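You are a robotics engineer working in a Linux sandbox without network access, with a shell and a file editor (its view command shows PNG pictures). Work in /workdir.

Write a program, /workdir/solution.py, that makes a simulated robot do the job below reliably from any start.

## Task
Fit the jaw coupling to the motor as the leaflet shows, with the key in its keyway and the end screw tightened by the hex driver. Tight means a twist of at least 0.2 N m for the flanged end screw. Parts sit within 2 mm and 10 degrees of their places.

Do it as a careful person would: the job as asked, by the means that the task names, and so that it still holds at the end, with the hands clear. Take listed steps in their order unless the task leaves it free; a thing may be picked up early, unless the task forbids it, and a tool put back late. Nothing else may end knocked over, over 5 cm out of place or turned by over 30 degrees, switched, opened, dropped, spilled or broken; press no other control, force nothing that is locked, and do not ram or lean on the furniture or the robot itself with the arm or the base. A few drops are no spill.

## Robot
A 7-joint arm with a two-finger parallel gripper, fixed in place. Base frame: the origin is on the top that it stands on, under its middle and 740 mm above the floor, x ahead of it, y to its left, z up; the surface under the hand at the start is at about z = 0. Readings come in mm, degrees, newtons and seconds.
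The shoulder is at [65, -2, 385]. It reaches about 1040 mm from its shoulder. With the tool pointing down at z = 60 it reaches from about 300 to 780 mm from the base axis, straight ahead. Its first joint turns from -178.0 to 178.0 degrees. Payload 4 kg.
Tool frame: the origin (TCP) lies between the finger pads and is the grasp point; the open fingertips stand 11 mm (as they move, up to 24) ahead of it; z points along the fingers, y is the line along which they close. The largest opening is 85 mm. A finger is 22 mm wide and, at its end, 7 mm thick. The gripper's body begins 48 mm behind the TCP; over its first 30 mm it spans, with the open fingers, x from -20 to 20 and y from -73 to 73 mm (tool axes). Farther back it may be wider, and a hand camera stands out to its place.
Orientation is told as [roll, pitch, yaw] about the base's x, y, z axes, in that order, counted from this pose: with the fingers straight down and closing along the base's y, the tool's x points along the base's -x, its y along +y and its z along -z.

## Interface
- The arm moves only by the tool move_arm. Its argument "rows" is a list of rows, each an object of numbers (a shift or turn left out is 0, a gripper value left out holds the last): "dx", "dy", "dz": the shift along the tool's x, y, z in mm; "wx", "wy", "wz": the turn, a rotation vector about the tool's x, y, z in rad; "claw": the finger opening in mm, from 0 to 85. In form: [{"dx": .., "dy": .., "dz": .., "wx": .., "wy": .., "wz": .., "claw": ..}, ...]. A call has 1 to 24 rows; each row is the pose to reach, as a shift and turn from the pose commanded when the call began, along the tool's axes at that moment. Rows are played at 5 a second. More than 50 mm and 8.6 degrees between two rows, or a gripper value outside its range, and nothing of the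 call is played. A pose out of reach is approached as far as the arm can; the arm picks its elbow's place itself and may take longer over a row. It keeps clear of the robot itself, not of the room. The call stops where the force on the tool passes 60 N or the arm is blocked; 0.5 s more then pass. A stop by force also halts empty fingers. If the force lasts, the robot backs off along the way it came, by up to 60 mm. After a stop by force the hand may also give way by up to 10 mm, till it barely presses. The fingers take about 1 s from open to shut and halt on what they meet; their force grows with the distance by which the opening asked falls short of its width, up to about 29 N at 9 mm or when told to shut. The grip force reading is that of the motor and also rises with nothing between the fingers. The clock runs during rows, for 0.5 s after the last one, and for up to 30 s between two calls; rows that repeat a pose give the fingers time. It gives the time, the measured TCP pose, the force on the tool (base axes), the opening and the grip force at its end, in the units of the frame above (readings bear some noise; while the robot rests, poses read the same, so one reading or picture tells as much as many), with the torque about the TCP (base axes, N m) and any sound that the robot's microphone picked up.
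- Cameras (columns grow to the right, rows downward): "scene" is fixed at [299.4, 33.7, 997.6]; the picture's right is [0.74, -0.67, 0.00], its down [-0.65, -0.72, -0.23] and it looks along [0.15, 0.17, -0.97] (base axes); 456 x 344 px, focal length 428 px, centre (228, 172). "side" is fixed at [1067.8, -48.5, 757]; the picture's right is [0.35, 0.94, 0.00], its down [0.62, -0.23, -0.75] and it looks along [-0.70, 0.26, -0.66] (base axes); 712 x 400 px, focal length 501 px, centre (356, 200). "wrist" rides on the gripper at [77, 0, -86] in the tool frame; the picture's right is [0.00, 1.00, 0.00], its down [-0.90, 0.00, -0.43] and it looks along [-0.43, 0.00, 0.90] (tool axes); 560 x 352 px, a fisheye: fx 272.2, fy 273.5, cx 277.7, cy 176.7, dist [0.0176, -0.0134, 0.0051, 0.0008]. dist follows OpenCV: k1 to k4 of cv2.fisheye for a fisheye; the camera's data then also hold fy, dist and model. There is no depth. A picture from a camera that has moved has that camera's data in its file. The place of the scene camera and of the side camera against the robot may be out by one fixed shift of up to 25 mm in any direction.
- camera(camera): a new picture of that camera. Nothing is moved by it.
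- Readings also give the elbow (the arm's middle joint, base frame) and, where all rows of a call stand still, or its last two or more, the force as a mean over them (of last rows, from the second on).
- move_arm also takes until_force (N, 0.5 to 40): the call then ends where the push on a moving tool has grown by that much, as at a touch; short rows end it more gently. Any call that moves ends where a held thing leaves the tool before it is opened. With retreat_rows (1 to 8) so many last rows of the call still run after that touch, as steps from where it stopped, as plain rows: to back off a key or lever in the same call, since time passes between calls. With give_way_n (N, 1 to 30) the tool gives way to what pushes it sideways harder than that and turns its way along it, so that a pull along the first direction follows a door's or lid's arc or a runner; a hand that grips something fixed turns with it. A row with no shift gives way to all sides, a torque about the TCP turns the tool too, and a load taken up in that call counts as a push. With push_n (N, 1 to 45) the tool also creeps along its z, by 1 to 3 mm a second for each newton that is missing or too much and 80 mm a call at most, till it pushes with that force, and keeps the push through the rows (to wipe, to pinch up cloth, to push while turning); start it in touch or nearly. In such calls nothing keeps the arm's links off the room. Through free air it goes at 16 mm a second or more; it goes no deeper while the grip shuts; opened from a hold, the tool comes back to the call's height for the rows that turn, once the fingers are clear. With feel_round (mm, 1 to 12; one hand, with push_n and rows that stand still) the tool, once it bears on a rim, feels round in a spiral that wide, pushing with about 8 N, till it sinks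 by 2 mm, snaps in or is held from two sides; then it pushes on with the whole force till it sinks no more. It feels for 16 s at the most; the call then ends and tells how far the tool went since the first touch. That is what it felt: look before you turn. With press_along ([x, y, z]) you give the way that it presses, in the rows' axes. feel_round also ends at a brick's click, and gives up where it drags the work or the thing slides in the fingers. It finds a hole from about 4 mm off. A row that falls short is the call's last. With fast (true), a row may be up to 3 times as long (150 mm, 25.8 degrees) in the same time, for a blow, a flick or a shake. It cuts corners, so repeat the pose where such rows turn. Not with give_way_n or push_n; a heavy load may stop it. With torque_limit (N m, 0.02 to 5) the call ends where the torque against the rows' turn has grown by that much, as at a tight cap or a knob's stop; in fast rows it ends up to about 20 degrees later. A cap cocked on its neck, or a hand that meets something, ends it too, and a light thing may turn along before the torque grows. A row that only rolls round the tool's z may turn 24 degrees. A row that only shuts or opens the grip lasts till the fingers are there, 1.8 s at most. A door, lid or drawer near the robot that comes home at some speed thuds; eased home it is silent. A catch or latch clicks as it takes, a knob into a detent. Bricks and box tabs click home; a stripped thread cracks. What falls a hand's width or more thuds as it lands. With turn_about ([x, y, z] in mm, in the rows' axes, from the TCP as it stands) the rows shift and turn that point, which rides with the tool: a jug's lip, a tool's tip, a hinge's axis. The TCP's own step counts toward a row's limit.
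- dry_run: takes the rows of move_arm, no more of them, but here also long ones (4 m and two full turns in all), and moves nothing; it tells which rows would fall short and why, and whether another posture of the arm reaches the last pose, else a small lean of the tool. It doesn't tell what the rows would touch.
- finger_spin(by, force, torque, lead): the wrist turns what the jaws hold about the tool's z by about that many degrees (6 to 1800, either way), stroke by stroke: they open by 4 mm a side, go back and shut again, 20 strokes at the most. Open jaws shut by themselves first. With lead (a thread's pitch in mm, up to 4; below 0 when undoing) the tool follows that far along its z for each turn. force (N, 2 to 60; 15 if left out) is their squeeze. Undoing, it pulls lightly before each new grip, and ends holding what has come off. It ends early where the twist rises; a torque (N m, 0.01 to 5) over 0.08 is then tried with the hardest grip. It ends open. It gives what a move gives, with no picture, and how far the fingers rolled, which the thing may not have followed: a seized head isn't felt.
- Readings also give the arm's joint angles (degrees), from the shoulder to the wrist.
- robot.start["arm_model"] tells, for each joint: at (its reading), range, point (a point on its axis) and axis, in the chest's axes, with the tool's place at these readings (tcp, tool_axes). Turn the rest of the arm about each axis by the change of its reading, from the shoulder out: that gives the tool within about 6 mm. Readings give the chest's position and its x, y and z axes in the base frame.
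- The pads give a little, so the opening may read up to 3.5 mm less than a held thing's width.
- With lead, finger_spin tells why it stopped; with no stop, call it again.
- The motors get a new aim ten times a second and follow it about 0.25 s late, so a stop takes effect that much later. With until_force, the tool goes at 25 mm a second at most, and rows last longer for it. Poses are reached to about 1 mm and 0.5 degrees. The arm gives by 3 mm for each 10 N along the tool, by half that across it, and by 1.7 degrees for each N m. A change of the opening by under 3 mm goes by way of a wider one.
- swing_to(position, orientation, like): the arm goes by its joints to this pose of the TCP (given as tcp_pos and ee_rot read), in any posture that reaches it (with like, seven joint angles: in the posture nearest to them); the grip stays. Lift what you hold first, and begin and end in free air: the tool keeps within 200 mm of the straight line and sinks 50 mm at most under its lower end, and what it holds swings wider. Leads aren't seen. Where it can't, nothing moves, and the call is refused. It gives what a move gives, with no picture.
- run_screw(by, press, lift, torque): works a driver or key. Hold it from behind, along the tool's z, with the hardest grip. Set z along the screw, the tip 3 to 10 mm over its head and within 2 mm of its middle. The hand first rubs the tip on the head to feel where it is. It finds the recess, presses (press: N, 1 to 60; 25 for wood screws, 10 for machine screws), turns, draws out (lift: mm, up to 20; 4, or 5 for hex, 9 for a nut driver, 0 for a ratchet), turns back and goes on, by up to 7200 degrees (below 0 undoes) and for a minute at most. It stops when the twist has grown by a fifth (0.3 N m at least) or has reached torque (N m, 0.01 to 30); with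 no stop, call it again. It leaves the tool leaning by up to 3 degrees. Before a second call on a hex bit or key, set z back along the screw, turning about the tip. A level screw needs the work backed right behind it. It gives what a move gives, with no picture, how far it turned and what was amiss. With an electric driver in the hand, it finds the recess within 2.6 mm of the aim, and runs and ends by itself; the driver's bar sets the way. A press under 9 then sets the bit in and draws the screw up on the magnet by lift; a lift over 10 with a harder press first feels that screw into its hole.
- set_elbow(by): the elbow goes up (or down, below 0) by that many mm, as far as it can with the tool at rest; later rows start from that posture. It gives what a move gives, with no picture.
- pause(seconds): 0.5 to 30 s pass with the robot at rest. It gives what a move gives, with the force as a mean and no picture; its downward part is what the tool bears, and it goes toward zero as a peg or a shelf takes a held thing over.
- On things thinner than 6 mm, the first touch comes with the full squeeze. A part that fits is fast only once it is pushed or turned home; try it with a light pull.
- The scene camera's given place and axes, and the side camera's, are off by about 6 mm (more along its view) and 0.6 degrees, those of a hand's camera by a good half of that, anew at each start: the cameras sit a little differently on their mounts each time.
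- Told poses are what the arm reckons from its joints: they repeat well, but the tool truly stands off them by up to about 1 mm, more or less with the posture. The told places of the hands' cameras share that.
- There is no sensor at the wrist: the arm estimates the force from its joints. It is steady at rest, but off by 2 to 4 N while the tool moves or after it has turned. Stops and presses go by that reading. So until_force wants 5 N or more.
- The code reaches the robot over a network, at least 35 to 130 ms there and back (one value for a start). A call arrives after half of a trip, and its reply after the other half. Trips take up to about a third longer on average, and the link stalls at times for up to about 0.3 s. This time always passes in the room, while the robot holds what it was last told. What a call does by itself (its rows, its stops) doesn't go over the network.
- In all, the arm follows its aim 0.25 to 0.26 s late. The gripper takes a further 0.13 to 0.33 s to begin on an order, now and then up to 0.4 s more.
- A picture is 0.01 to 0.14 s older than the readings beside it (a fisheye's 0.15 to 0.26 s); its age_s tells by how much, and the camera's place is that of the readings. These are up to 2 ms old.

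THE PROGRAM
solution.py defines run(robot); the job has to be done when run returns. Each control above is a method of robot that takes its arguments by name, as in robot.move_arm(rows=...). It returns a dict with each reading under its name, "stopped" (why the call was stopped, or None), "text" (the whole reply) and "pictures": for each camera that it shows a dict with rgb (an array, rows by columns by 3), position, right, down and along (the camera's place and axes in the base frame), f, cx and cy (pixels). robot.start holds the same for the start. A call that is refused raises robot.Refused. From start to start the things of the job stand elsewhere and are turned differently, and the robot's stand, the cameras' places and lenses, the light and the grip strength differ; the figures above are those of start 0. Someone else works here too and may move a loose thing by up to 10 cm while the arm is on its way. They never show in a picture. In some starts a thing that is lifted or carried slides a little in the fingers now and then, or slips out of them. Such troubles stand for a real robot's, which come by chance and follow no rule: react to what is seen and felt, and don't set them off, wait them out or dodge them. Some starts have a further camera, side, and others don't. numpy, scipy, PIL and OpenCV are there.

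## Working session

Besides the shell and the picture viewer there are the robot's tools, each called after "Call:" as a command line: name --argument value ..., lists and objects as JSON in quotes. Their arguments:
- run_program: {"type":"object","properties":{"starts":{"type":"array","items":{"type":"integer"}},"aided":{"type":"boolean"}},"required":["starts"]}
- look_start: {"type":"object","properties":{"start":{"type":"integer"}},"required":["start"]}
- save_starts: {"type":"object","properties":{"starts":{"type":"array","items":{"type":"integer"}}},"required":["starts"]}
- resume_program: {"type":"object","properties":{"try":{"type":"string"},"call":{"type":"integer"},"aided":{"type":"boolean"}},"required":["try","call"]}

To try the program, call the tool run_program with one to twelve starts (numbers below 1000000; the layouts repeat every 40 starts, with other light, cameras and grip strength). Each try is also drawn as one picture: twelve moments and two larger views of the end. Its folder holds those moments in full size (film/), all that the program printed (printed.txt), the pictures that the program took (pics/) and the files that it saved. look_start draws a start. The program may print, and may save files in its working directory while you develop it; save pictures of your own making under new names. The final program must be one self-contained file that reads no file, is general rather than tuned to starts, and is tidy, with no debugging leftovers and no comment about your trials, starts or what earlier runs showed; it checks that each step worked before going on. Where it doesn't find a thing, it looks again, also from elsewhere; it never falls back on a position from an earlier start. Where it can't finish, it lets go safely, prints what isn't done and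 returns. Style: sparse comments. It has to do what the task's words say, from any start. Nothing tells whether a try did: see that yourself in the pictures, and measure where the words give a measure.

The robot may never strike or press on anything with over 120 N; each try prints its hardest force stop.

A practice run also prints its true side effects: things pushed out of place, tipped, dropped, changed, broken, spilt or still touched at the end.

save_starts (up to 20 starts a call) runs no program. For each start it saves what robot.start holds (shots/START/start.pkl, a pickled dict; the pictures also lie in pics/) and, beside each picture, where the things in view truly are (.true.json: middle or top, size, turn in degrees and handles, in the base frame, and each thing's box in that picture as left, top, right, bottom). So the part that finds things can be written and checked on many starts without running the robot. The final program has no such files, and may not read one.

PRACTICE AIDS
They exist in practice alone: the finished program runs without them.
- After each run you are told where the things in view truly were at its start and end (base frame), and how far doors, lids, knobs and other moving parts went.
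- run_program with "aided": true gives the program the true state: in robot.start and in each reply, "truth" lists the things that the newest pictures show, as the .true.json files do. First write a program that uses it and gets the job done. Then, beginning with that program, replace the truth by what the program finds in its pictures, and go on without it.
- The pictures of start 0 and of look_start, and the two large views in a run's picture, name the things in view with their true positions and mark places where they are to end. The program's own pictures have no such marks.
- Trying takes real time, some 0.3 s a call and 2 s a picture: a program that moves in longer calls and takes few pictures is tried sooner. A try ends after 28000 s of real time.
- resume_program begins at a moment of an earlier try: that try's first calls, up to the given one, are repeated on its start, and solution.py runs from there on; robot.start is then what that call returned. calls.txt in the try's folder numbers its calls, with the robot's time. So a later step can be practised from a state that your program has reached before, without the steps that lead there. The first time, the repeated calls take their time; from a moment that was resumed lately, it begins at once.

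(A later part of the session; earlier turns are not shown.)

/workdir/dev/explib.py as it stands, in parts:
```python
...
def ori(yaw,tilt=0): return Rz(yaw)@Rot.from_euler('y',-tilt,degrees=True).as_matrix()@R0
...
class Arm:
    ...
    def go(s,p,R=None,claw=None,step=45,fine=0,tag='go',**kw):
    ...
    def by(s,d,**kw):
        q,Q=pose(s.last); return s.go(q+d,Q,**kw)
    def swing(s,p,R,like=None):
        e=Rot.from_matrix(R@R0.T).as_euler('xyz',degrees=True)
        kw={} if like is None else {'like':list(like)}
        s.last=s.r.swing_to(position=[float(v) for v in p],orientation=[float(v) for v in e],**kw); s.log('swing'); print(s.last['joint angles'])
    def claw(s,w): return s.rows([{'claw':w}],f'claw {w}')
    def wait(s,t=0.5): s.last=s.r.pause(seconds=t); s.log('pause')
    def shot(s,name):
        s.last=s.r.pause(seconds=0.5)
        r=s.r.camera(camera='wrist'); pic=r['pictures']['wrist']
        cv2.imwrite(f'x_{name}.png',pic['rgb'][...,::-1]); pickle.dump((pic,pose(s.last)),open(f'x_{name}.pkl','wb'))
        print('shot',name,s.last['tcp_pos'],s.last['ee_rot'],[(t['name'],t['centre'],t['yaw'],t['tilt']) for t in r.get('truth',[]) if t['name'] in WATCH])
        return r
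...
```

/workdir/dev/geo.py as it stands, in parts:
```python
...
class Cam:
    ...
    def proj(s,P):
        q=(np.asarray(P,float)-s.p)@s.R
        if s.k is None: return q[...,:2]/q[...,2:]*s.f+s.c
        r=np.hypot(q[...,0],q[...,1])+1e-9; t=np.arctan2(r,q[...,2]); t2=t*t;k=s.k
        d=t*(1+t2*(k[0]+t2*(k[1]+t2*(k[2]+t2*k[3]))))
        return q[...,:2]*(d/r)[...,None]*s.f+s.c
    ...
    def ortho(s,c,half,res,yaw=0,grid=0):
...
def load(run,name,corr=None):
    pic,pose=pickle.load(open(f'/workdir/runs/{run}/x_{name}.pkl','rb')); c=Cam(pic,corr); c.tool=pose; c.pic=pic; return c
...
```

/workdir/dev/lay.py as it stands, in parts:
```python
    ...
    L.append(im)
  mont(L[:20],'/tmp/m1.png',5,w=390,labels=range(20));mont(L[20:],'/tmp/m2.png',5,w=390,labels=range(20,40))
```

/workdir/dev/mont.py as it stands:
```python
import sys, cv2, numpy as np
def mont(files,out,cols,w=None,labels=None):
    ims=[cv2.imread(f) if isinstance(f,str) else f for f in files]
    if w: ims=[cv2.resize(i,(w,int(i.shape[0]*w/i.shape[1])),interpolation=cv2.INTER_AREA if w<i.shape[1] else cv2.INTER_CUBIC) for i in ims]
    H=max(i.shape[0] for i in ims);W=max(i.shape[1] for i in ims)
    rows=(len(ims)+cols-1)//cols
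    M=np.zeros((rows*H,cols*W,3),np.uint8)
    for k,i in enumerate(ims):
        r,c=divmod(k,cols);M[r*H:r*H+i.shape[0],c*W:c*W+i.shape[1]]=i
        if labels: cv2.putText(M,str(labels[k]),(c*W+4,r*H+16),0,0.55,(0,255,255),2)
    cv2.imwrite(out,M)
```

View /tmp/m1.png

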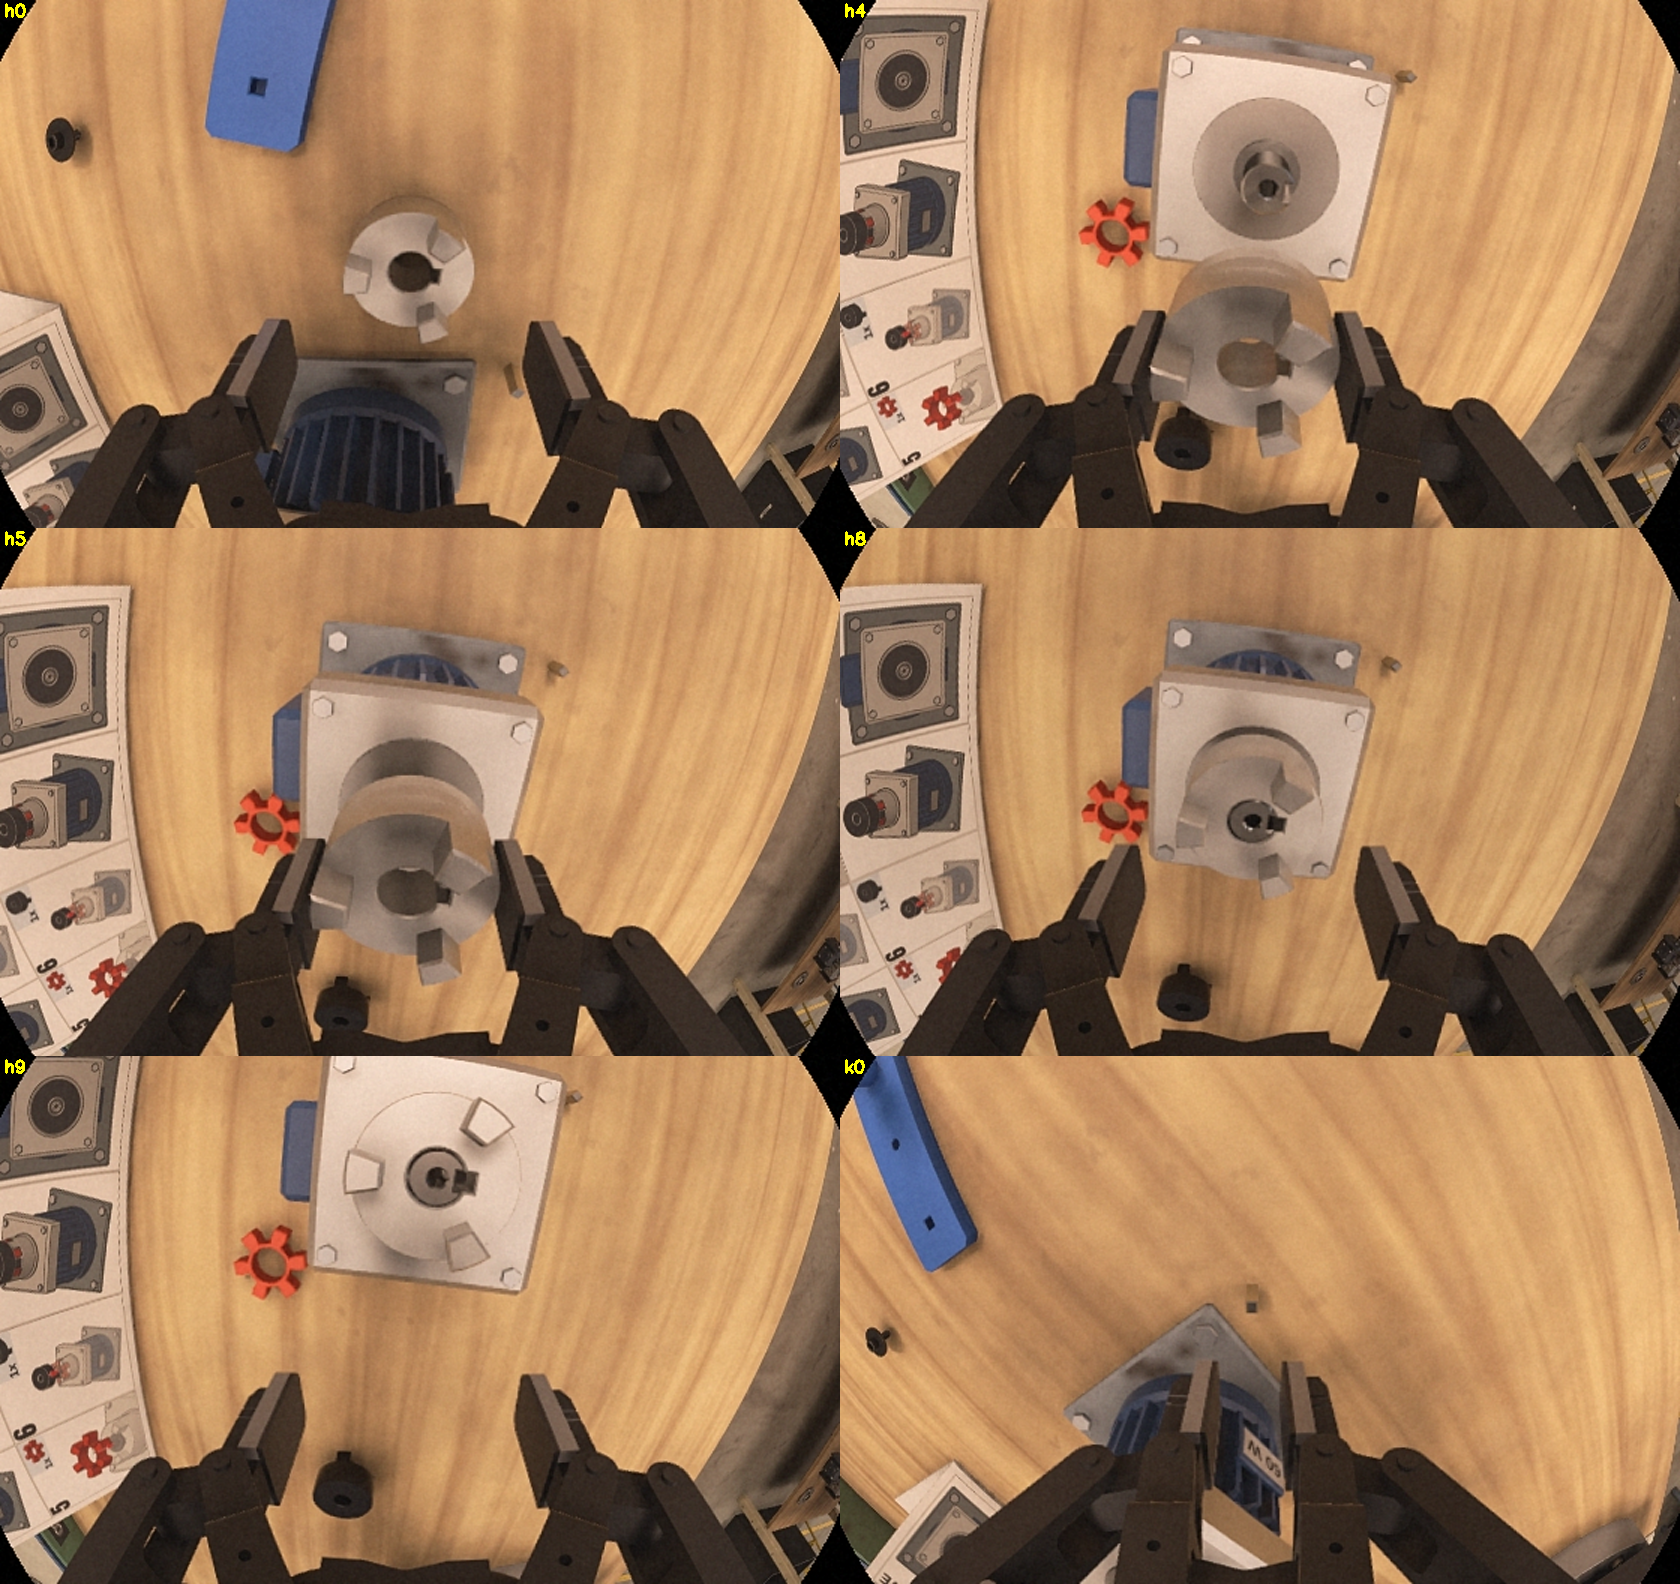

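```bash
cd /workdir; tail -1 runs/006_start0/calls.txt; cat > dev/e2.py <<'E'
WATCH=['shaft key']
def run(robot):
    a=Arm(robot)
    M=np.array([550,210.2,0])
    a.go([606,124,60],ori(143),fine=1); a.shot('k1')
    a.go([606,124,42],ori(143),fine=1); a.shot('k2')
    a.claw(0); a.shot('k3')
    a.by([0,0,170]); 
    a.go(M+[0,-9.4,205],ori(90),fine=2); a.shot('k4')
    a.go(M+[0,-9.4,190],ori(90),fine=2); a.shot('k5')
    a.go(M+[0,-9.4,173],step=1.5,until_force=6); a.wait(); a.shot('k6')
    a.claw(9); a.shot('k7')
    a.by([0,0,25]); a.shot('k8')
    a.claw(0)
    a.go(M+[0,-9.4,163],step=2,until_force=8); a.wait(); a.shot('k9')
    a.by([0,0,30]); a.claw(60); a.by([0,65,-10]); a.shot('k10')
    a.by([0,0,60]);
    global WATCH; WATCH=['flanged end screw']
    az=np.degrees(np.arctan2(365,749-60))
    R=ori(az,16)
    S=np.array([749,365,0])
    a.swing(S+[0,0,20]-R[:,2]*140,R,[az,60,0,30,0,65,172])
E
sed -i 's/^    global WATCH; WATCH=.*$//; s/^WATCH=.*/WATCH=["shaft key"]/' dev/e2.py
cat dev/explib.py dev/e2.py > solution.py
```

```text
49 56.9 s camera
```

Call:
resume_program --try "runs/006_start0" --call 49 --aided true

```text
start 0: the program ran to its end; ended at 120 s after 44 calls; force stops 0; side effects: none; picture: runs/007_start0/film.png
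truly, at the start (base frame, mm): motor hub middle [679.0, 181.0, 20.0], turned -7.0 degrees; shaft key middle [606.0, 124.0, 12.0], turned -127.0 degrees; coupling spider middle [467.0, 309.0, 8.0], turned -19.0 degrees; pump hub middle [265.0, 246.0, 20.0], turned -143.0 degrees; flanged end screw middle [749.0, 365.0, 11.0], turned -80.0 degrees; leaflet middle [440.0, 540.0, 133.0], turned -5.0 degrees
truly, at the end (base frame, mm): motor hub middle [518.0, 413.0, 28.0], turned -4.0 degrees; shaft key middle [550.0, 200.0, 131.0], turned -177.0 degrees; coupling spider middle [467.0, 309.0, 8.0], turned -19.0 degrees; pump hub middle [265.0, 246.0, 20.0], turned -143.0 degrees; flanged end screw middle [749.0, 365.0, 11.0], turned -80.0 degrees; hex driver middle [864.0, 217.0, 71.0], turned -15.0 degrees; parts block middle [811.0, 231.0, 17.0], turned -15.0 degrees; leaflet middle [440.0, 541.0, 133.0], turned -5.0 degrees; penetrating oil can middle [1030.0, 630.0, 81.0], turned 15.0 degrees
50.4, 201.6, 190.2] [-0.2, 0.3, 90.2] F [2.2, -0.7, 0.3] T [0.18, 0.33, 0.03] w 6.0 28.7 
shot k5 [550.4, 201.5, 190.1] [-0.2, 0.3, 90.2] [('shaft key', [550.0, 201.0, 161.0], -179.0, 0)]
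go [550.  200.8 173. ] t 79.2 [549.8, 201.2, 176.0] [-0.1, 0.2, 90.2] F [-1.1, -1.3, 3.5] T [0.06, 0.07, 0.03] w 6.0 27.8 
pause t 80.3 [549.8, 201.2, 176.0] [-0.1, 0.2, 90.2] F [-1.3, -1.0, 4.3] T [0.02, 0.04, 0.04] w 6.0 27.9 
     ['mean force: [-1.16, -1.01, 4.03]']
shot k6 [549.8, 201.2, 176.0] [-0.1, 0.2, 90.2] [('shaft key', [550.0, 201.0, 147.0], -179.0, 0)]
claw 9 t 83.4 [549.9, 201.1, 176.4] [-0.2, 0.3, 90.2] F [0.9, 0.6, -1.6] T [-0.11, -0.04, 0.03] w 10.0 0.0 
     ['mean force: [0.69, 0.02, -1.27]']
shot k7 [549.8, 201.1, 176.4] [-0.2, 0.3, 90.2] [('shaft key', [550.0, 201.0, 131.0], -179.0, 0)]
go [549.8 201.1 201.4] t 85.6 [549.6, 200.5, 198.0] [-0.2, 0.2, 90.2] F [-0.1, 0.1, -1.7] T [0.25, -0.16, -0.07] w 10.0 0.0 
shot k8 [549.6, 200.4, 198.0] [-0.2, 0.3, 90.2] [('shaft key', [550.0, 201.0, 131.0], 177.0, 0)]
claw 0 t 88.2 [549.6, 200.4, 198.1] [-0.6, -0.1, 90.2] F [0.7, 1.4, -1.7] T [0.03, -0.02, -0.1] w 0.0 23.2 
     ['mean force: [0.71, 1.02, -1.3]']
go [550.  200.8 163. ] t 92.3 [550.3, 201.2, 170.8] [-0.5, -0.1, 90.2] F [-0.4, -1.4, 0.9] T [0.06, 0.0, 0.07] w 0.0 19.0 stopped in row 17: the force on the tool changed by as much as was asked; the commanded pose now lies on the row's line, as far along as the tool got
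pause t 93.5 [550.3, 201.2, 170.8] [-0.6, -0.1, 90.2] F [0.1, -1.2, 0.4] T [0.04, -0.01, 0.07] w 0.0 19.0 
     ['mean force: [-0.16, -1.25, 0.46]']
shot k9 [550.3, 201.2, 170.8] [-0.6, -0.1, 90.2] [('shaft key', [550.0, 201.0, 131.0], 179.0, 0)]
go [550.3 201.2 200.8] t 95.7 [550.2, 201.0, 200.5] [-0.5, -0.1, 90.2] F [-0.3, -1.9, -0.8] T [0.08, -0.03, -0.09] w 0.0 19.4 
claw 60 t 101.3 [550.1, 201.1, 200.3] [-0.3, 0.2, 90.1] F [-1.3, -0.1, -2.0] T [-0.19, -0.13, -0.09] w 10.4 0.1 
     ['mean force: [-1.1, -0.98, -1.95]']
go [550.1 266.1 190.3] t 102.6 [550.0, 267.1, 190.2] [-0.2, 0.1, 90.1] F [-1.0, -0.3, -1.8] T [-0.16, -0.07, -0.12] w 11.2 0.0 
shot k10 [549.9, 266.3, 191.5] [-0.2, 0.2, 90.1] [('shaft key', [550.0, 200.0, 131.0], -177.0, 0)]
go [549.9 266.3 251.5] t 104.9 [549.7, 266.0, 251.2] [-0.5, 0.0, 90.1] F [0.9, -0.8, -0.6] T [-0.01, 0.13, -0.02] w 60.5 0.0 
     ['heard: thud']
swing t 119.5 [715.3, 346.8, 154.6] [0.1, -15.8, 27.7] F [2.0, -2.6, 0.0] T [0.31, 0.68, 0.1] w 60.5 0.1 
[21.1, 63.3, -17.9, 52.2, 20.3, 51.0, 169.8]
```

```bash
cd /workdir/dev; head -12 ../runs/007_start0/printed.txt | cut -c1-200; python3 -c "
from mont import *
D='../runs/007_start0/'
n=['k1','k3','k4','k6','k7','k8','k9','k10']
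mont([cv2.imread(f'{D}x_{s}.png')[60:,130:430] for s in n],'/tmp/m1.png',4,w=480,labels=n)
"
```

```text
go [606. 124.  60.] t 58.8 [605.9, 123.9, 60.0] [0.0, -0.1, 143.1] F [1.7, -0.1, -1.5] T [0.08, 0.0, -0.15] w 20.4 0.0 
shot k1 [605.9, 123.9, 59.9] [0.0, -0.1, 143.1] [('shaft key', [606.0, 124.0, 12.0], -127.0, 0)]
go [606. 124.  42.] t 61.8 [605.5, 123.8, 40.6] [-0.2, 0.3, 142.6] F [1.1, 0.4, -0.9] T [0.11, 0.03, -0.2] w 20.4 0.0 
shot k2 [605.5, 124.0, 40.6] [-0.2, 0.3, 142.6] [('shaft key', [606.0, 124.0, 12.0], -127.0, 0)]
claw 0 t 64.5 [605.5, 124.0, 40.6] [-0.2, 0.3, 142.6] F [0.8, 0.0, -2.0] T [0.17, -0.02, -0.2] w 6.0 27.2 
     ['mean force: [0.82, 0.24, -2.05]']
shot k3 [605.5, 124.0, 40.6] [-0.2, 0.3, 142.6] [('shaft key', [606.0, 124.0, 12.0], -127.0, 0)]
go [605.5 124.  210.6] t 67.2 [605.4, 124.4, 211.6] [0.0, 0.0, 142.7] F [1.1, -0.2, -0.4] T [0.17, 0.0, 0.08] w 6.0 27.3 
go [550.  200.8 205. ] t 71.0 [550.9, 201.0, 205.2] [-0.2, 0.3, 90.2] F [2.5, 0.1, -1.5] T [0.11, 0.31, -0.19] w 6.0 27.6 
shot k4 [550.7, 201.1, 205.1] [-0.2, 0.3, 90.2] [('shaft key', [551.0, 201.0, 176.0], -179.0, 0)]
go [550.  200.8 190. ] t 74.8 [550.4, 201.6, 190.2] [-0.2, 0.3, 90.2] F [2.2, -0.7, 0.3] T [0.18, 0.33, 0.03] w 6.0 28.7 
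shot k5 [550.4, 201.5, 190.1] [-0.2, 0.3, 90.2] [('shaft key', [550.0, 201.0, 161.0], -179.0, 0)]
```

View /tmp/m1.png

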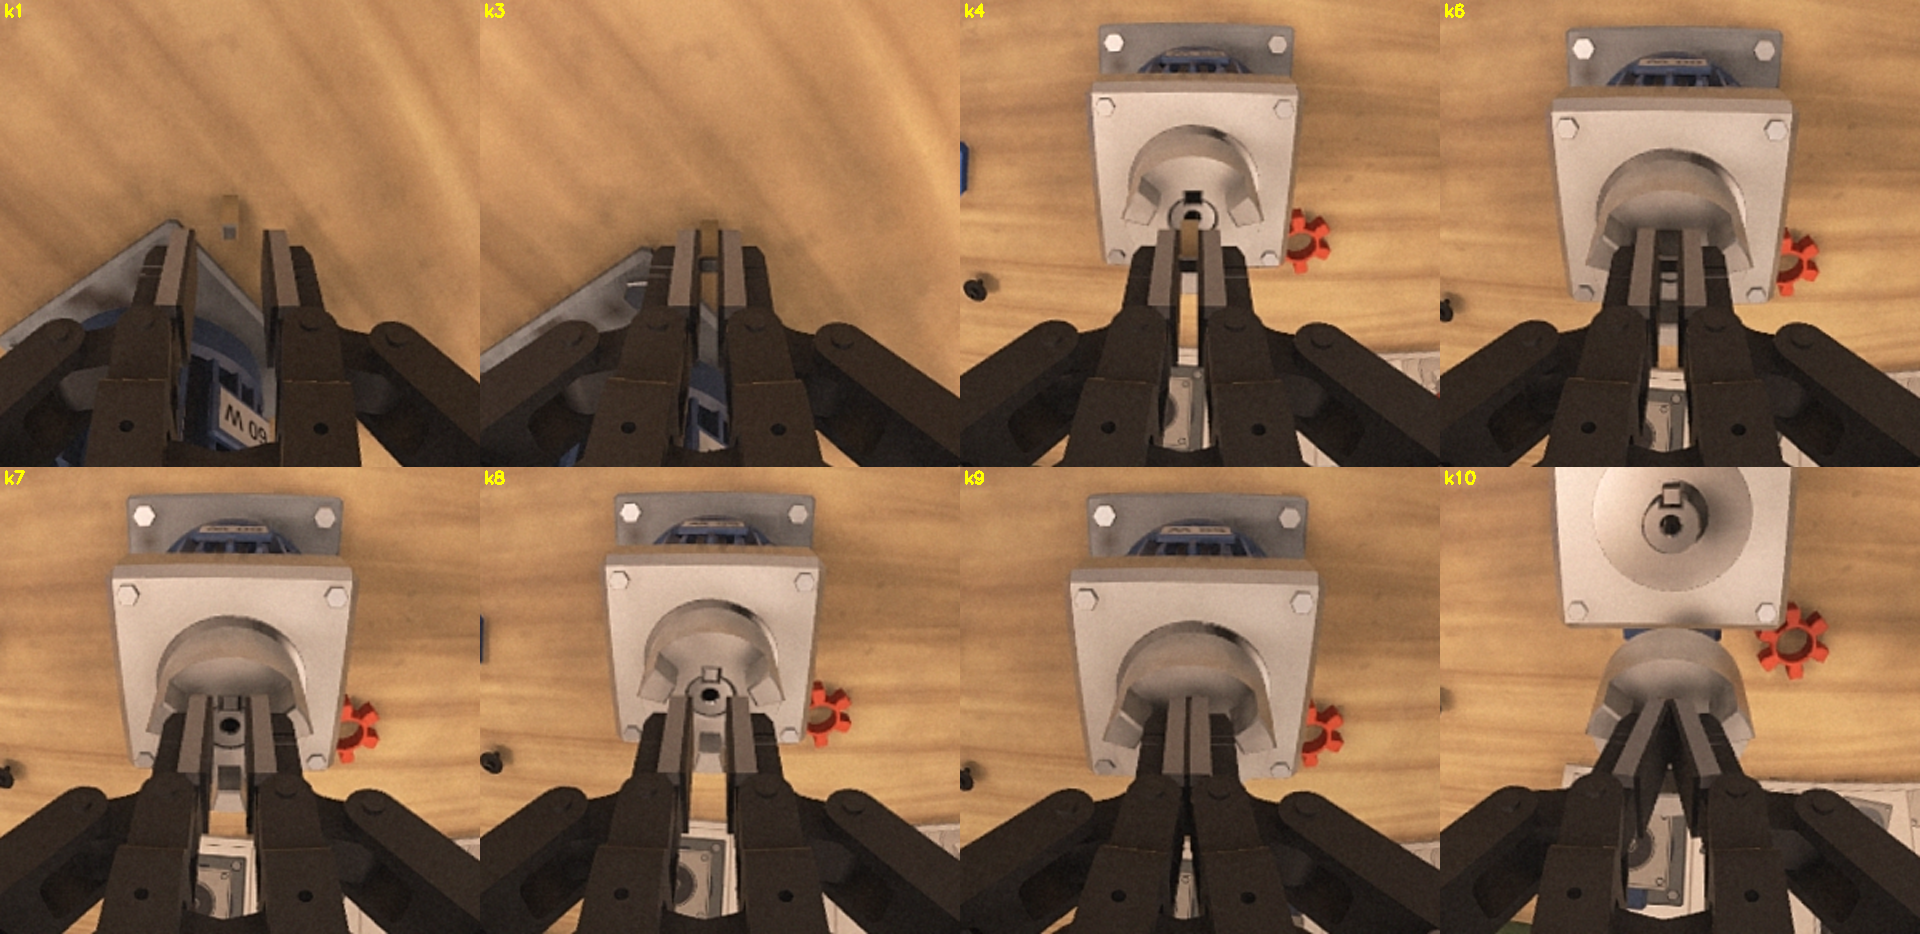

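```bash
cd /workdir; grep -n "camera" runs/007_start0/calls.txt | tail -6; cat > dev/e3.py <<'E'
WATCH=['flanged end screw']
def run(robot):
    a=Arm(robot)
    M=np.array([550,210.2,0])
    a.by([0,0,70],claw=40)
    az=np.degrees(np.arctan2(365,749-60))
    S=np.array([749,365,0])
    a.swing([680,330,200],ori(az-180,-10),[az,60,0,30,0,65,0])
    a.go([690,330,60],ori(az-180,-10)); a.shot('s0')
    a.go([725,352,60],ori(az-180,-16)); a.shot('s1')
    a.go([740,360,45],ori(az-180,-25)); a.shot('s2')
    a.go([720,350,45],ori(az-180,-35)); a.shot('s3')
    a.go([700,340,200],ori(az-180,-16))
    a.swing([700,340,200],ori(az-10,16),[az,60,0,30,0,65,160])
    a.go([730,355,60],ori(az-10,16)); a.shot('s4')
    a.go([730,355,50],ori(az-10,35)); a.shot('s5')
    a.go([700,340,200],ori(az-10,16))
    az=np.degrees(np.arctan2(217,864-60))
    a.go([810,205,190],ori(az-10,30)); a.shot('d0')
    a.go([815,205,170],ori(az-10,50)); a.shot('d1')
    a.go([810,205,200],ori(az-10,30))
    a.swing([810,205,200],ori(az-180,-30),[az,60,0,30,0,65,0])
    a.shot('d2')
    a.go([790,200,170],ori(az-180,-30));a.shot('d3')
    a.go([850,213,180],ori(az-180,-30));a.shot('d4')
E
cat dev/explib.py dev/e3.py > solution.py
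```

```text
71:71 76.1 s camera
75:75 81.6 s camera
78:78 84.7 s camera
81:81 86.9 s camera
86:86 94.8 s camera
91:91 103.8 s camera
```

Call:
resume_program --try "runs/007_start0" --call 81 --aided true

```text
start 0: the program ran to its end; ended at 147 s after 39 calls; force stops 0; side effects: none; picture: runs/008_start0/film.png
truly, at the start (base frame, mm): motor hub middle [679.0, 181.0, 20.0], turned -7.0 degrees; shaft key middle [606.0, 124.0, 12.0], turned -127.0 degrees; coupling spider middle [467.0, 309.0, 8.0], turned -19.0 degrees; pump hub middle [265.0, 246.0, 20.0], turned -143.0 degrees; flanged end screw middle [749.0, 365.0, 11.0], turned -80.0 degrees; leaflet middle [440.0, 540.0, 133.0], turned -5.0 degrees
truly, at the end (base frame, mm): motor hub middle [550.0, 210.0, 139.0], turned -1.0 degrees; shaft key middle [550.0, 201.0, 131.0], turned 177.0 degrees; coupling spider middle [467.0, 309.0, 8.0], turned -19.0 degrees; pump hub middle [265.0, 246.0, 20.0], turned -143.0 degrees; flanged end screw middle [749.0, 365.0, 11.0], turned -80.0 degrees; hex driver middle [864.0, 217.0, 71.0], turned -15.0 degrees; parts block middle [811.0, 231.0, 17.0], turned -15.0 degrees
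0 0.1 
shot s2 [739.5, 360.2, 44.5] [0.2, 24.9, -152.1] [('flanged end screw', [749.0, 365.0, 11.0], -80.0, 0)]
go [720. 350.  45.] t 103.7 [719.9, 350.0, 45.1] [-0.4, 35.2, -152.5] F [-0.5, 1.7, -1.1] T [-0.26, -0.36, -0.43] w 40.0 0.0 
shot s3 [719.7, 349.9, 44.3] [-0.3, 35.0, -152.4] [('flanged end screw', [749.0, 365.0, 11.0], -80.0, 0)]
go [700. 340. 200.] t 106.7 [699.2, 340.1, 200.2] [-0.1, 16.0, -151.9] F [-1.3, 1.1, -0.8] T [-0.3, -0.41, -0.24] w 40.0 0.0 
swing t 115.4 [699.7, 340.0, 199.2] [0.3, -16.0, 17.8] F [2.1, -0.2, -1.8] T [0.13, 0.53, -0.04] w 40.0 0.1 
[19.8, 58.7, -23.8, 55.6, 28.7, 54.7, 153.9]
go [730. 355.  60.] t 117.0 [730.2, 353.6, 60.6] [-0.2, -16.0, 18.0] F [4.4, -1.3, -1.3] T [0.34, 0.95, 0.04] w 40.0 0.0 
shot s4 [730.4, 353.5, 61.0] [-0.2, -16.0, 17.9] [('flanged end screw', [749.0, 365.0, 11.0], -80.0, 0)]
go [730. 355.  50.] t 119.7 [731.3, 355.6, 50.7] [0.2, -35.0, 17.8] F [3.1, -0.1, -2.2] T [0.25, 0.56, 0.02] w 40.0 0.1 
shot s5 [729.9, 355.7, 49.6] [0.2, -34.9, 17.8] [('flanged end screw', [749.0, 365.0, 11.0], -80.0, 0)]
go [700. 340. 200.] t 122.8 [699.5, 340.9, 199.6] [-0.3, -16.0, 18.1] F [3.5, 0.4, -0.4] T [0.12, 0.78, -0.07] w 40.0 0.1 
go [810. 205. 190.] t 124.2 [810.6, 204.3, 190.3] [0.2, -30.1, 5.0] F [3.0, -0.8, -1.6] T [0.13, 0.53, 0.06] w 40.0 0.1 
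shot d0 [810.1, 204.7, 190.4] [0.0, -30.2, 5.0] [('flanged end screw', [749.0, 365.0, 11.0], -80.0, 0)]
go [815. 205. 170.] t 127.5 [814.9, 205.5, 170.3] [0.1, -49.8, 5.2] F [2.2, 1.0, -2.3] T [0.03, 0.26, -0.22] w 40.0 0.0 
shot d1 [814.9, 205.2, 170.0] [0.0, -49.8, 5.2] [('flanged end screw', [749.0, 365.0, 11.0], -80.0, 0)]
go [810. 205. 200.] t 131.3 [810.2, 205.1, 200.1] [0.2, -30.3, 4.8] F [3.3, -0.6, -1.3] T [0.16, 0.54, -0.01] w 40.0 0.0 
swing t 140.3 [809.9, 205.5, 199.8] [-0.1, 30.0, -165.0] F [-0.4, 1.8, -1.6] T [-0.34, -0.39, -0.32] w 40.0 0.0 
[5.8, 58.0, -21.5, 62.7, 31.4, 33.7, -19.8]
shot d2 [809.9, 205.6, 199.8] [-0.1, 30.0, -165.0] [('flanged end screw', [749.0, 365.0, 11.0], -80.0, 0)]
go [790. 200. 170.] t 143.3 [790.5, 199.5, 169.9] [-0.1, 30.0, -165.0] F [-0.1, 0.6, 0.6] T [-0.31, -0.04, -0.17] w 40.0 0.1 
shot d3 [790.5, 199.5, 169.9] [-0.1, 30.0, -165.0] [('flanged end screw', [749.0, 365.0, 11.0], -80.0, 0)]
go [850. 213. 180.] t 145.6 [849.7, 213.1, 180.2] [0.2, 29.8, -164.7] F [-1.4, 1.8, -1.7] T [-0.34, -0.51, -0.27] w 40.0 0.0 
shot d4 [850.0, 213.0, 180.7] [0.3, 30.0, -164.7] [('flanged end screw', [749.0, 365.0, 11.0], -80.0, 0)]
```

```bash
cd /workdir/dev; python3 -c "
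from mont import *
D='../runs/008_start0/'
n=['s0','s1','s2','s3','s4','s5','d0','d1','d2','d3','d4']
mont([cv2.imread(f'{D}x_{s}.png')[:,130:430] for s in n],'/tmp/m1.png',4,w=480,labels=n)
"
```

```text
(no output)
```

View /tmp/m1.png

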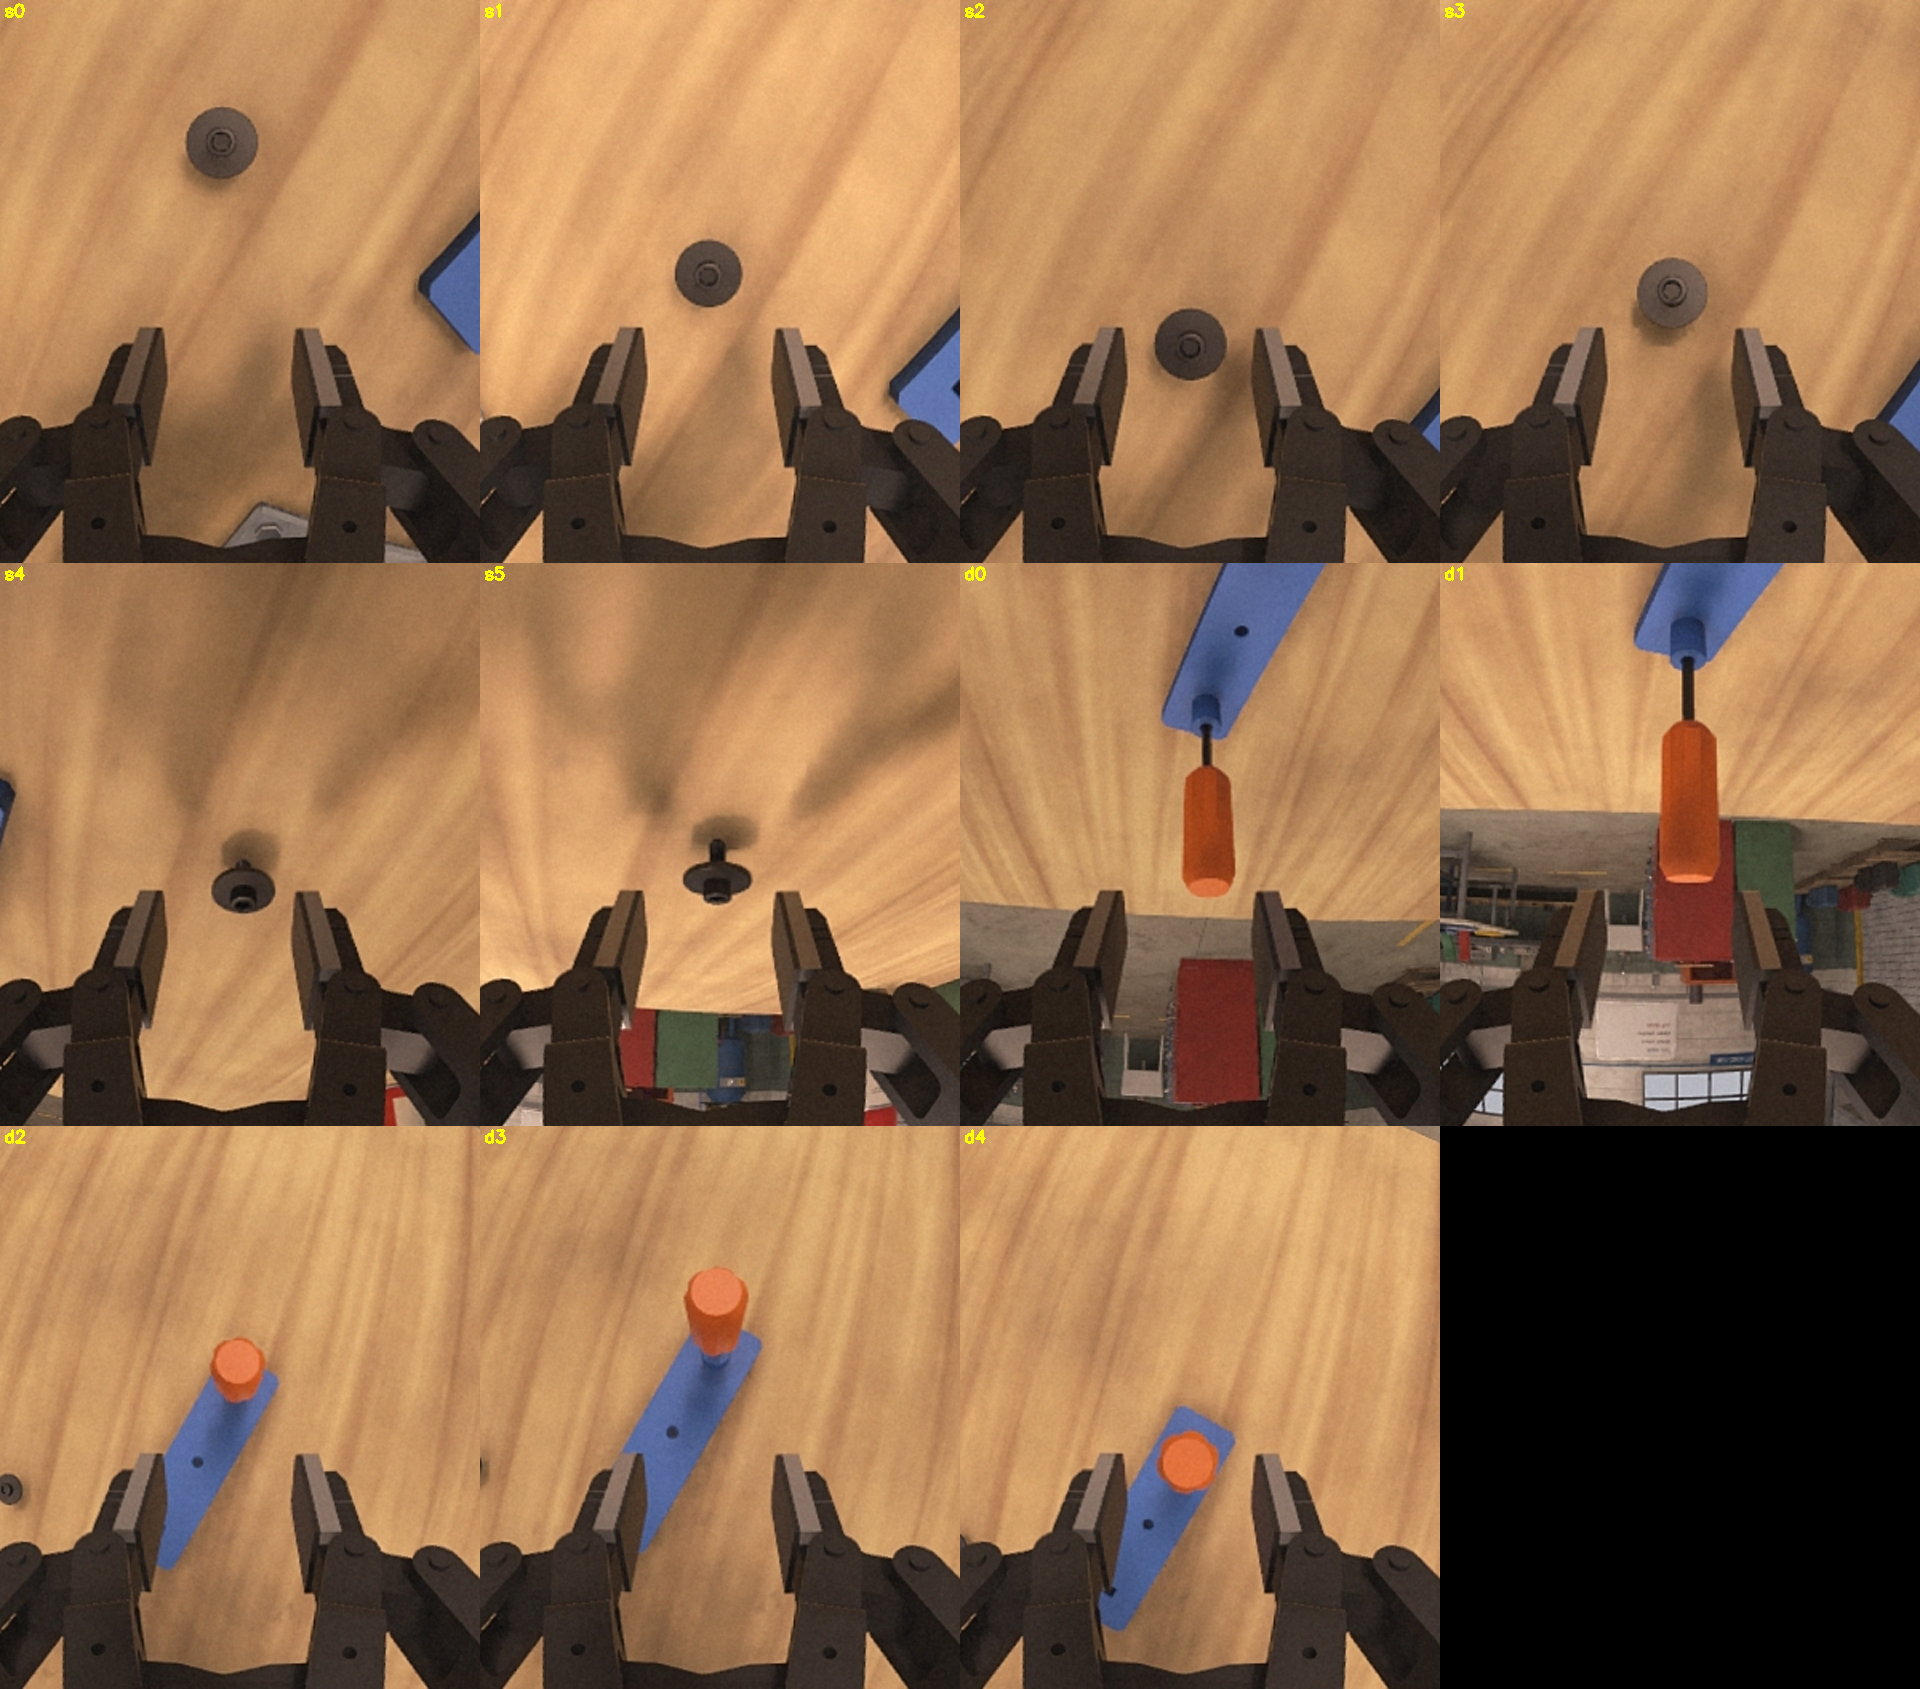

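```bash
cd /workdir/dev; cat > fit0.py <<'E'
from geo import *
from scipy.ndimage import map_coordinates
def circ(r,z,n=48,a0=0,a1=360,c=(0,0)):
    a=np.radians(a0+(a1-a0)*(np.arange(n)+.5)/n)
    return np.c_[c[0]+r*np.cos(a),c[1]+r*np.sin(a),np.full(n,z),-np.sin(a),np.cos(a),np.zeros(n)]
def seg(p,q,n):
    p,q=np.array(p,float),np.array(q,float);t=(np.arange(n)+1)/(n+1);d=(q-p)/np.linalg.norm(q-p)
    return np.c_[p+t[:,None]*(q-p),np.tile(d,(n,1))]
def poly(pts,z,n):
    return np.vstack([seg([*pts[i],z],[*pts[(i+1)%len(pts)],z],n) for i in range(len(pts))])
def sq(h,z,n): return poly([(h,h),(-h,h),(-h,-h),(h,-h)],z,n)
def Rz(a): return Rot.from_euler('z',a,degrees=True).as_matrix()
def place(E,x,y,z,yaw):
    R=Rz(yaw);return np.c_[E[:,:3]@R.T+[x,y,z],E[:,3:]@R.T]
def search(c,E,reach):
    uv=c.proj(E[:,:3]);t=c.proj(E[:,:3]+E[:,3:]*0.2)-uv;t/=np.linalg.norm(t,axis=1,keepdims=True);n=np.c_[-t[:,1],t[:,0]]
    s=np.arange(-reach-1,reach+1.01,0.25)
    f=cv2.GaussianBlur(c.img.astype(np.float32),(0,0),0.6)
    pr=0
    for o in(-1,0,1):
        q=(uv[:,None]+o*t[:,None]+s[None,:,None]*n[:,None]).astype(np.float32)
        pr=pr+cv2.remap(f,q[...,0],q[...,1],cv2.INTER_LINEAR)/3
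    g=np.linalg.norm(pr[:,4:]-pr[:,:-4],axis=2);s=s[2:-2]
    k=np.argmax((g*np.exp(-0.5*(s/reach)**2))[:,2:-2],1)+2;i=np.arange(len(k))
    W=np.stack([g[i,k+j] for j in range(-2,3)],1);W=W-W.min(1,keepdims=True)+1e-6
    off=s[k]+(W@np.arange(-2,3))/W.sum(1)*0.25
    ok=(uv[:,0]>5)&(uv[:,0]<555)&(uv[:,1]>5)&(uv[:,1]<345)&(g[i,k]>6)
    return uv+off[:,None]*n,n,np.minimum(g[i,k]/25,1)*ok
def fit(model,x0,sig,reaches=(5,3,2,1.5,1.5,1.5)):
    x=np.array(x0,float);x0=x.copy();sig=np.array(sig,float)
    for reach in reaches:
        T=[search(c,E,reach) for c,E in model(x)]
        def res(x): return np.concatenate([((c.proj(E[:,:3])-t[0])*t[1]).sum(1) for (c,E),t in zip(model(x),T)])
        w0=np.concatenate([t[2] for t in T])
        for it in range(3):
            r=res(x);J=np.stack([(res(x+d*1e-2)-r)/1e-2 for d in np.eye(len(x))],1)
            w=w0/(1+(r/(reach*0.25))**2)**2
            H=J.T@(J*w[:,None])+np.diag(1/sig**2)
            x=x-np.linalg.solve(H,J.T@(w*r)+(x-x0)/sig**2)
    print('rms',np.sqrt((w*r*r).sum()/w.sum()),'n',w.sum(),len(w))
    return x,np.sqrt(np.diag(np.linalg.inv(H)))
def draw(c,E,half=70,k=4):
    uv=c.proj(E[:,:3]);m=uv.mean(0).astype(int)-half
    M=np.array([[k,0,-k*m[0]],[0,k,-k*m[1]]],float)
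    im=cv2.warpAffine(np.ascontiguousarray(c.img[...,::-1]),M,(2*half*k,2*half*k),flags=cv2.INTER_CUBIC)
    for p in (uv-m)*k: cv2.circle(im,(int(round(p[0]*16)),int(round(p[1]*16))),14,(0,255,0),-1,cv2.LINE_AA,4)
    return im
E
cat > f1.py <<'E'
from fit0 import *
from mont import mont
names=[f'm{a}{i}' for i in range(6) for a in 'ab']
pics=[load('005_start0',n).pic for n in names]
def motor(d):
    hf,zf,rb,zb,rs,rh,hb,zbo,rsh,zsh=d
    E=[sq(hf,zf,20),circ(rb,zb,60),circ(rs,144,24,-60,240),circ(rh,144,16)]
    for sx in(-1,1):
        for sy in(-1,1): E.append(poly([(sx*hb+4.4*np.cos(a),sy*hb+4.4*np.sin(a)) for a in np.arange(6)*np.pi/3],zbo,1))
    E.append(circ(rsh,zsh,20))
    return np.vstack(E)
def model(x):
    E=place(motor(x[9:]),x[6],x[7],0,x[8]); return [(Cam(p,x[:6]),E) for p in pics]
x0=[2.2,0.6,-5,-0.6,0.14,-0.28,550,210.3,0, 44,115,30,117,8.9,3.3,38.3,117.5,13,119.5]
x,s=fit(model,x0,[5,5,5,1,1,1,5,5,3]+[3]*10)
print(x);print(s); np.save('corr0.npy',x[:6])
mont([draw(c,E,100,3) for c,E in model(x)[:3]],'/tmp/m1.png',3)
E
python3 f1.py
```

```text
rms 0.19639879744980235 n 1165.4600959347677 2688
[  2.03   0.69  -4.91  -0.52   0.16  -0.37 549.72 210.33   0.06  44.09 116.82  30.2  117.51   9.29   3.19  38.63 119.24  13.64 118.79]
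[0.25 0.23 0.19 0.08 0.08 0.06 0.03 0.03 0.07 0.05 0.22 0.05 0.25 0.07 0.07 0.1  0.35 0.07 0.35]
```

View /tmp/m1.png

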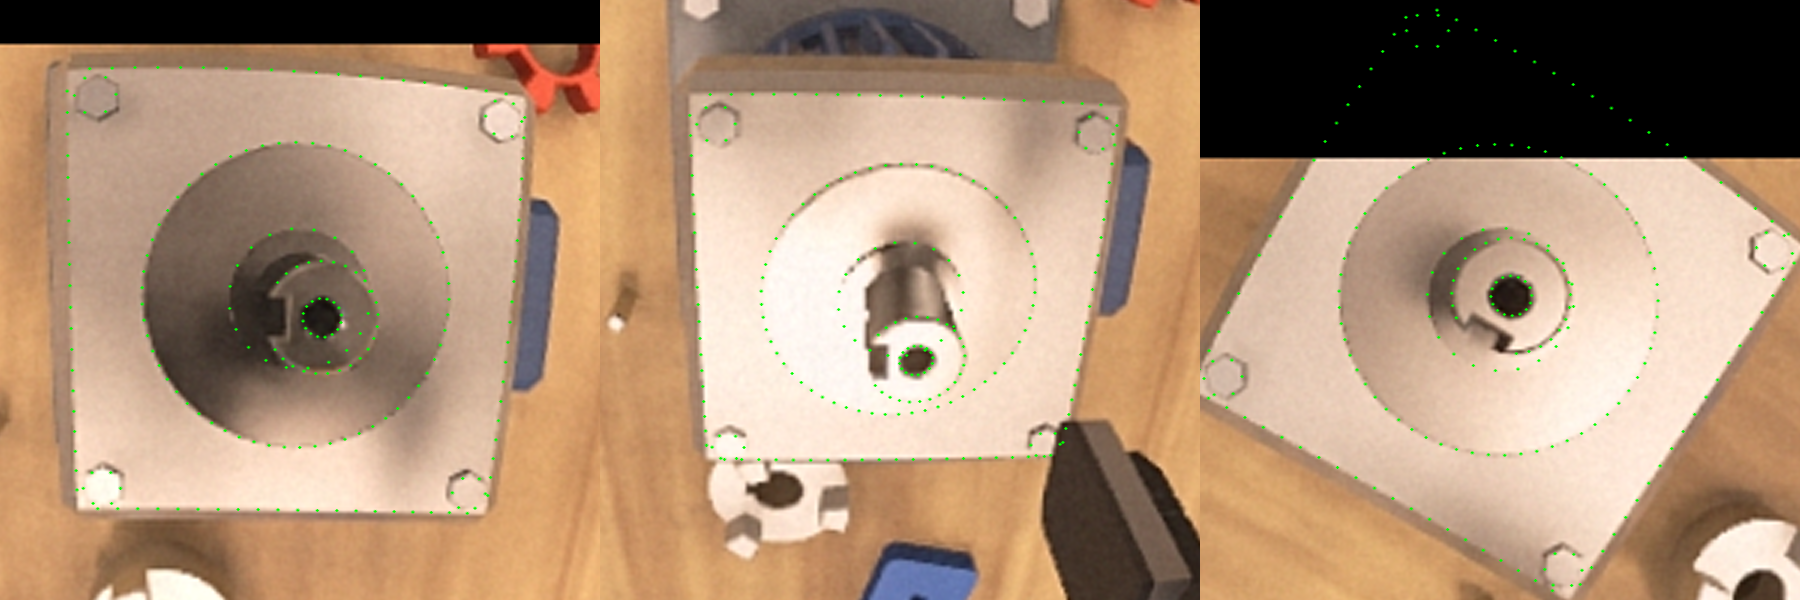

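```bash
cd /workdir/dev; cat > o2.py <<'E'
from geo import *
from mont import mont
x=np.load('corr0.npy')
def vert(c,base,hw,z0,z1,res,grid):
    d=c.p-np.r_[base,0];d[2]=0;d/=np.linalg.norm(d);e=np.array([-d[1],d[0],0])
    a=np.arange(-hw,hw,res);z=np.arange(z1,z0,-res);A,Z=np.meshgrid(a,z)
    P=np.r_[base,0]+A[...,None]*e+Z[...,None]*[0,0,1]
    uv=c.proj(P).astype(np.float32);im=cv2.remap(np.ascontiguousarray(c.img[...,::-1]),uv[...,0],uv[...,1],cv2.INTER_CUBIC)
    im=np.clip(255*(im/255.)**0.6,0,255).astype(np.uint8)
    ov=im.copy()
    for g in np.arange(-100,200,grid):
        cv2.line(ov,(int((g+hw)/res),0),(int((g+hw)/res),2000),(0,255,0),1);cv2.line(ov,(0,int((z1-g)/res)),(2000,int((z1-g)/res)),(0,255,0),1)
        cv2.putText(ov,str(g),(0,int((z1-g)/res)),0,0.4,(0,0,0),1)
    return cv2.addWeighted(im,0.6,ov,0.4,0)
R='008_start0'
g=lambda im:np.clip(255*(im/255.)**0.6,0,255).astype(np.uint8)
L=[vert(load(R,'s5',x),[749,365],20,-8,32,0.08,5),g(load(R,'s0',x).ortho([749,365,16],20,0.08,yaw=-80,grid=5)),g(load(R,'s3',x).ortho([749,365,22.5],20,0.08,yaw=-80,grid=5))]
mont(L,'/tmp/m1.png',3)
L=[vert(load(R,'d1',x),[864,217],40,-10,150,0.2,10),load(R,'d4',x).ortho([864,217,138],20,0.08,yaw=-15,grid=5),load(R,'d3',x).ortho([811,231,12],90,0.3,yaw=-15,grid=10)]
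mont(L,'/tmp/m2.png',3)
a=cv2.imread('/tmp/m1.png');b=cv2.imread('/tmp/m2.png');mont([a,b],'/tmp/m1.png',1)
E
python3 o2.py
```

```text
(no output)
```

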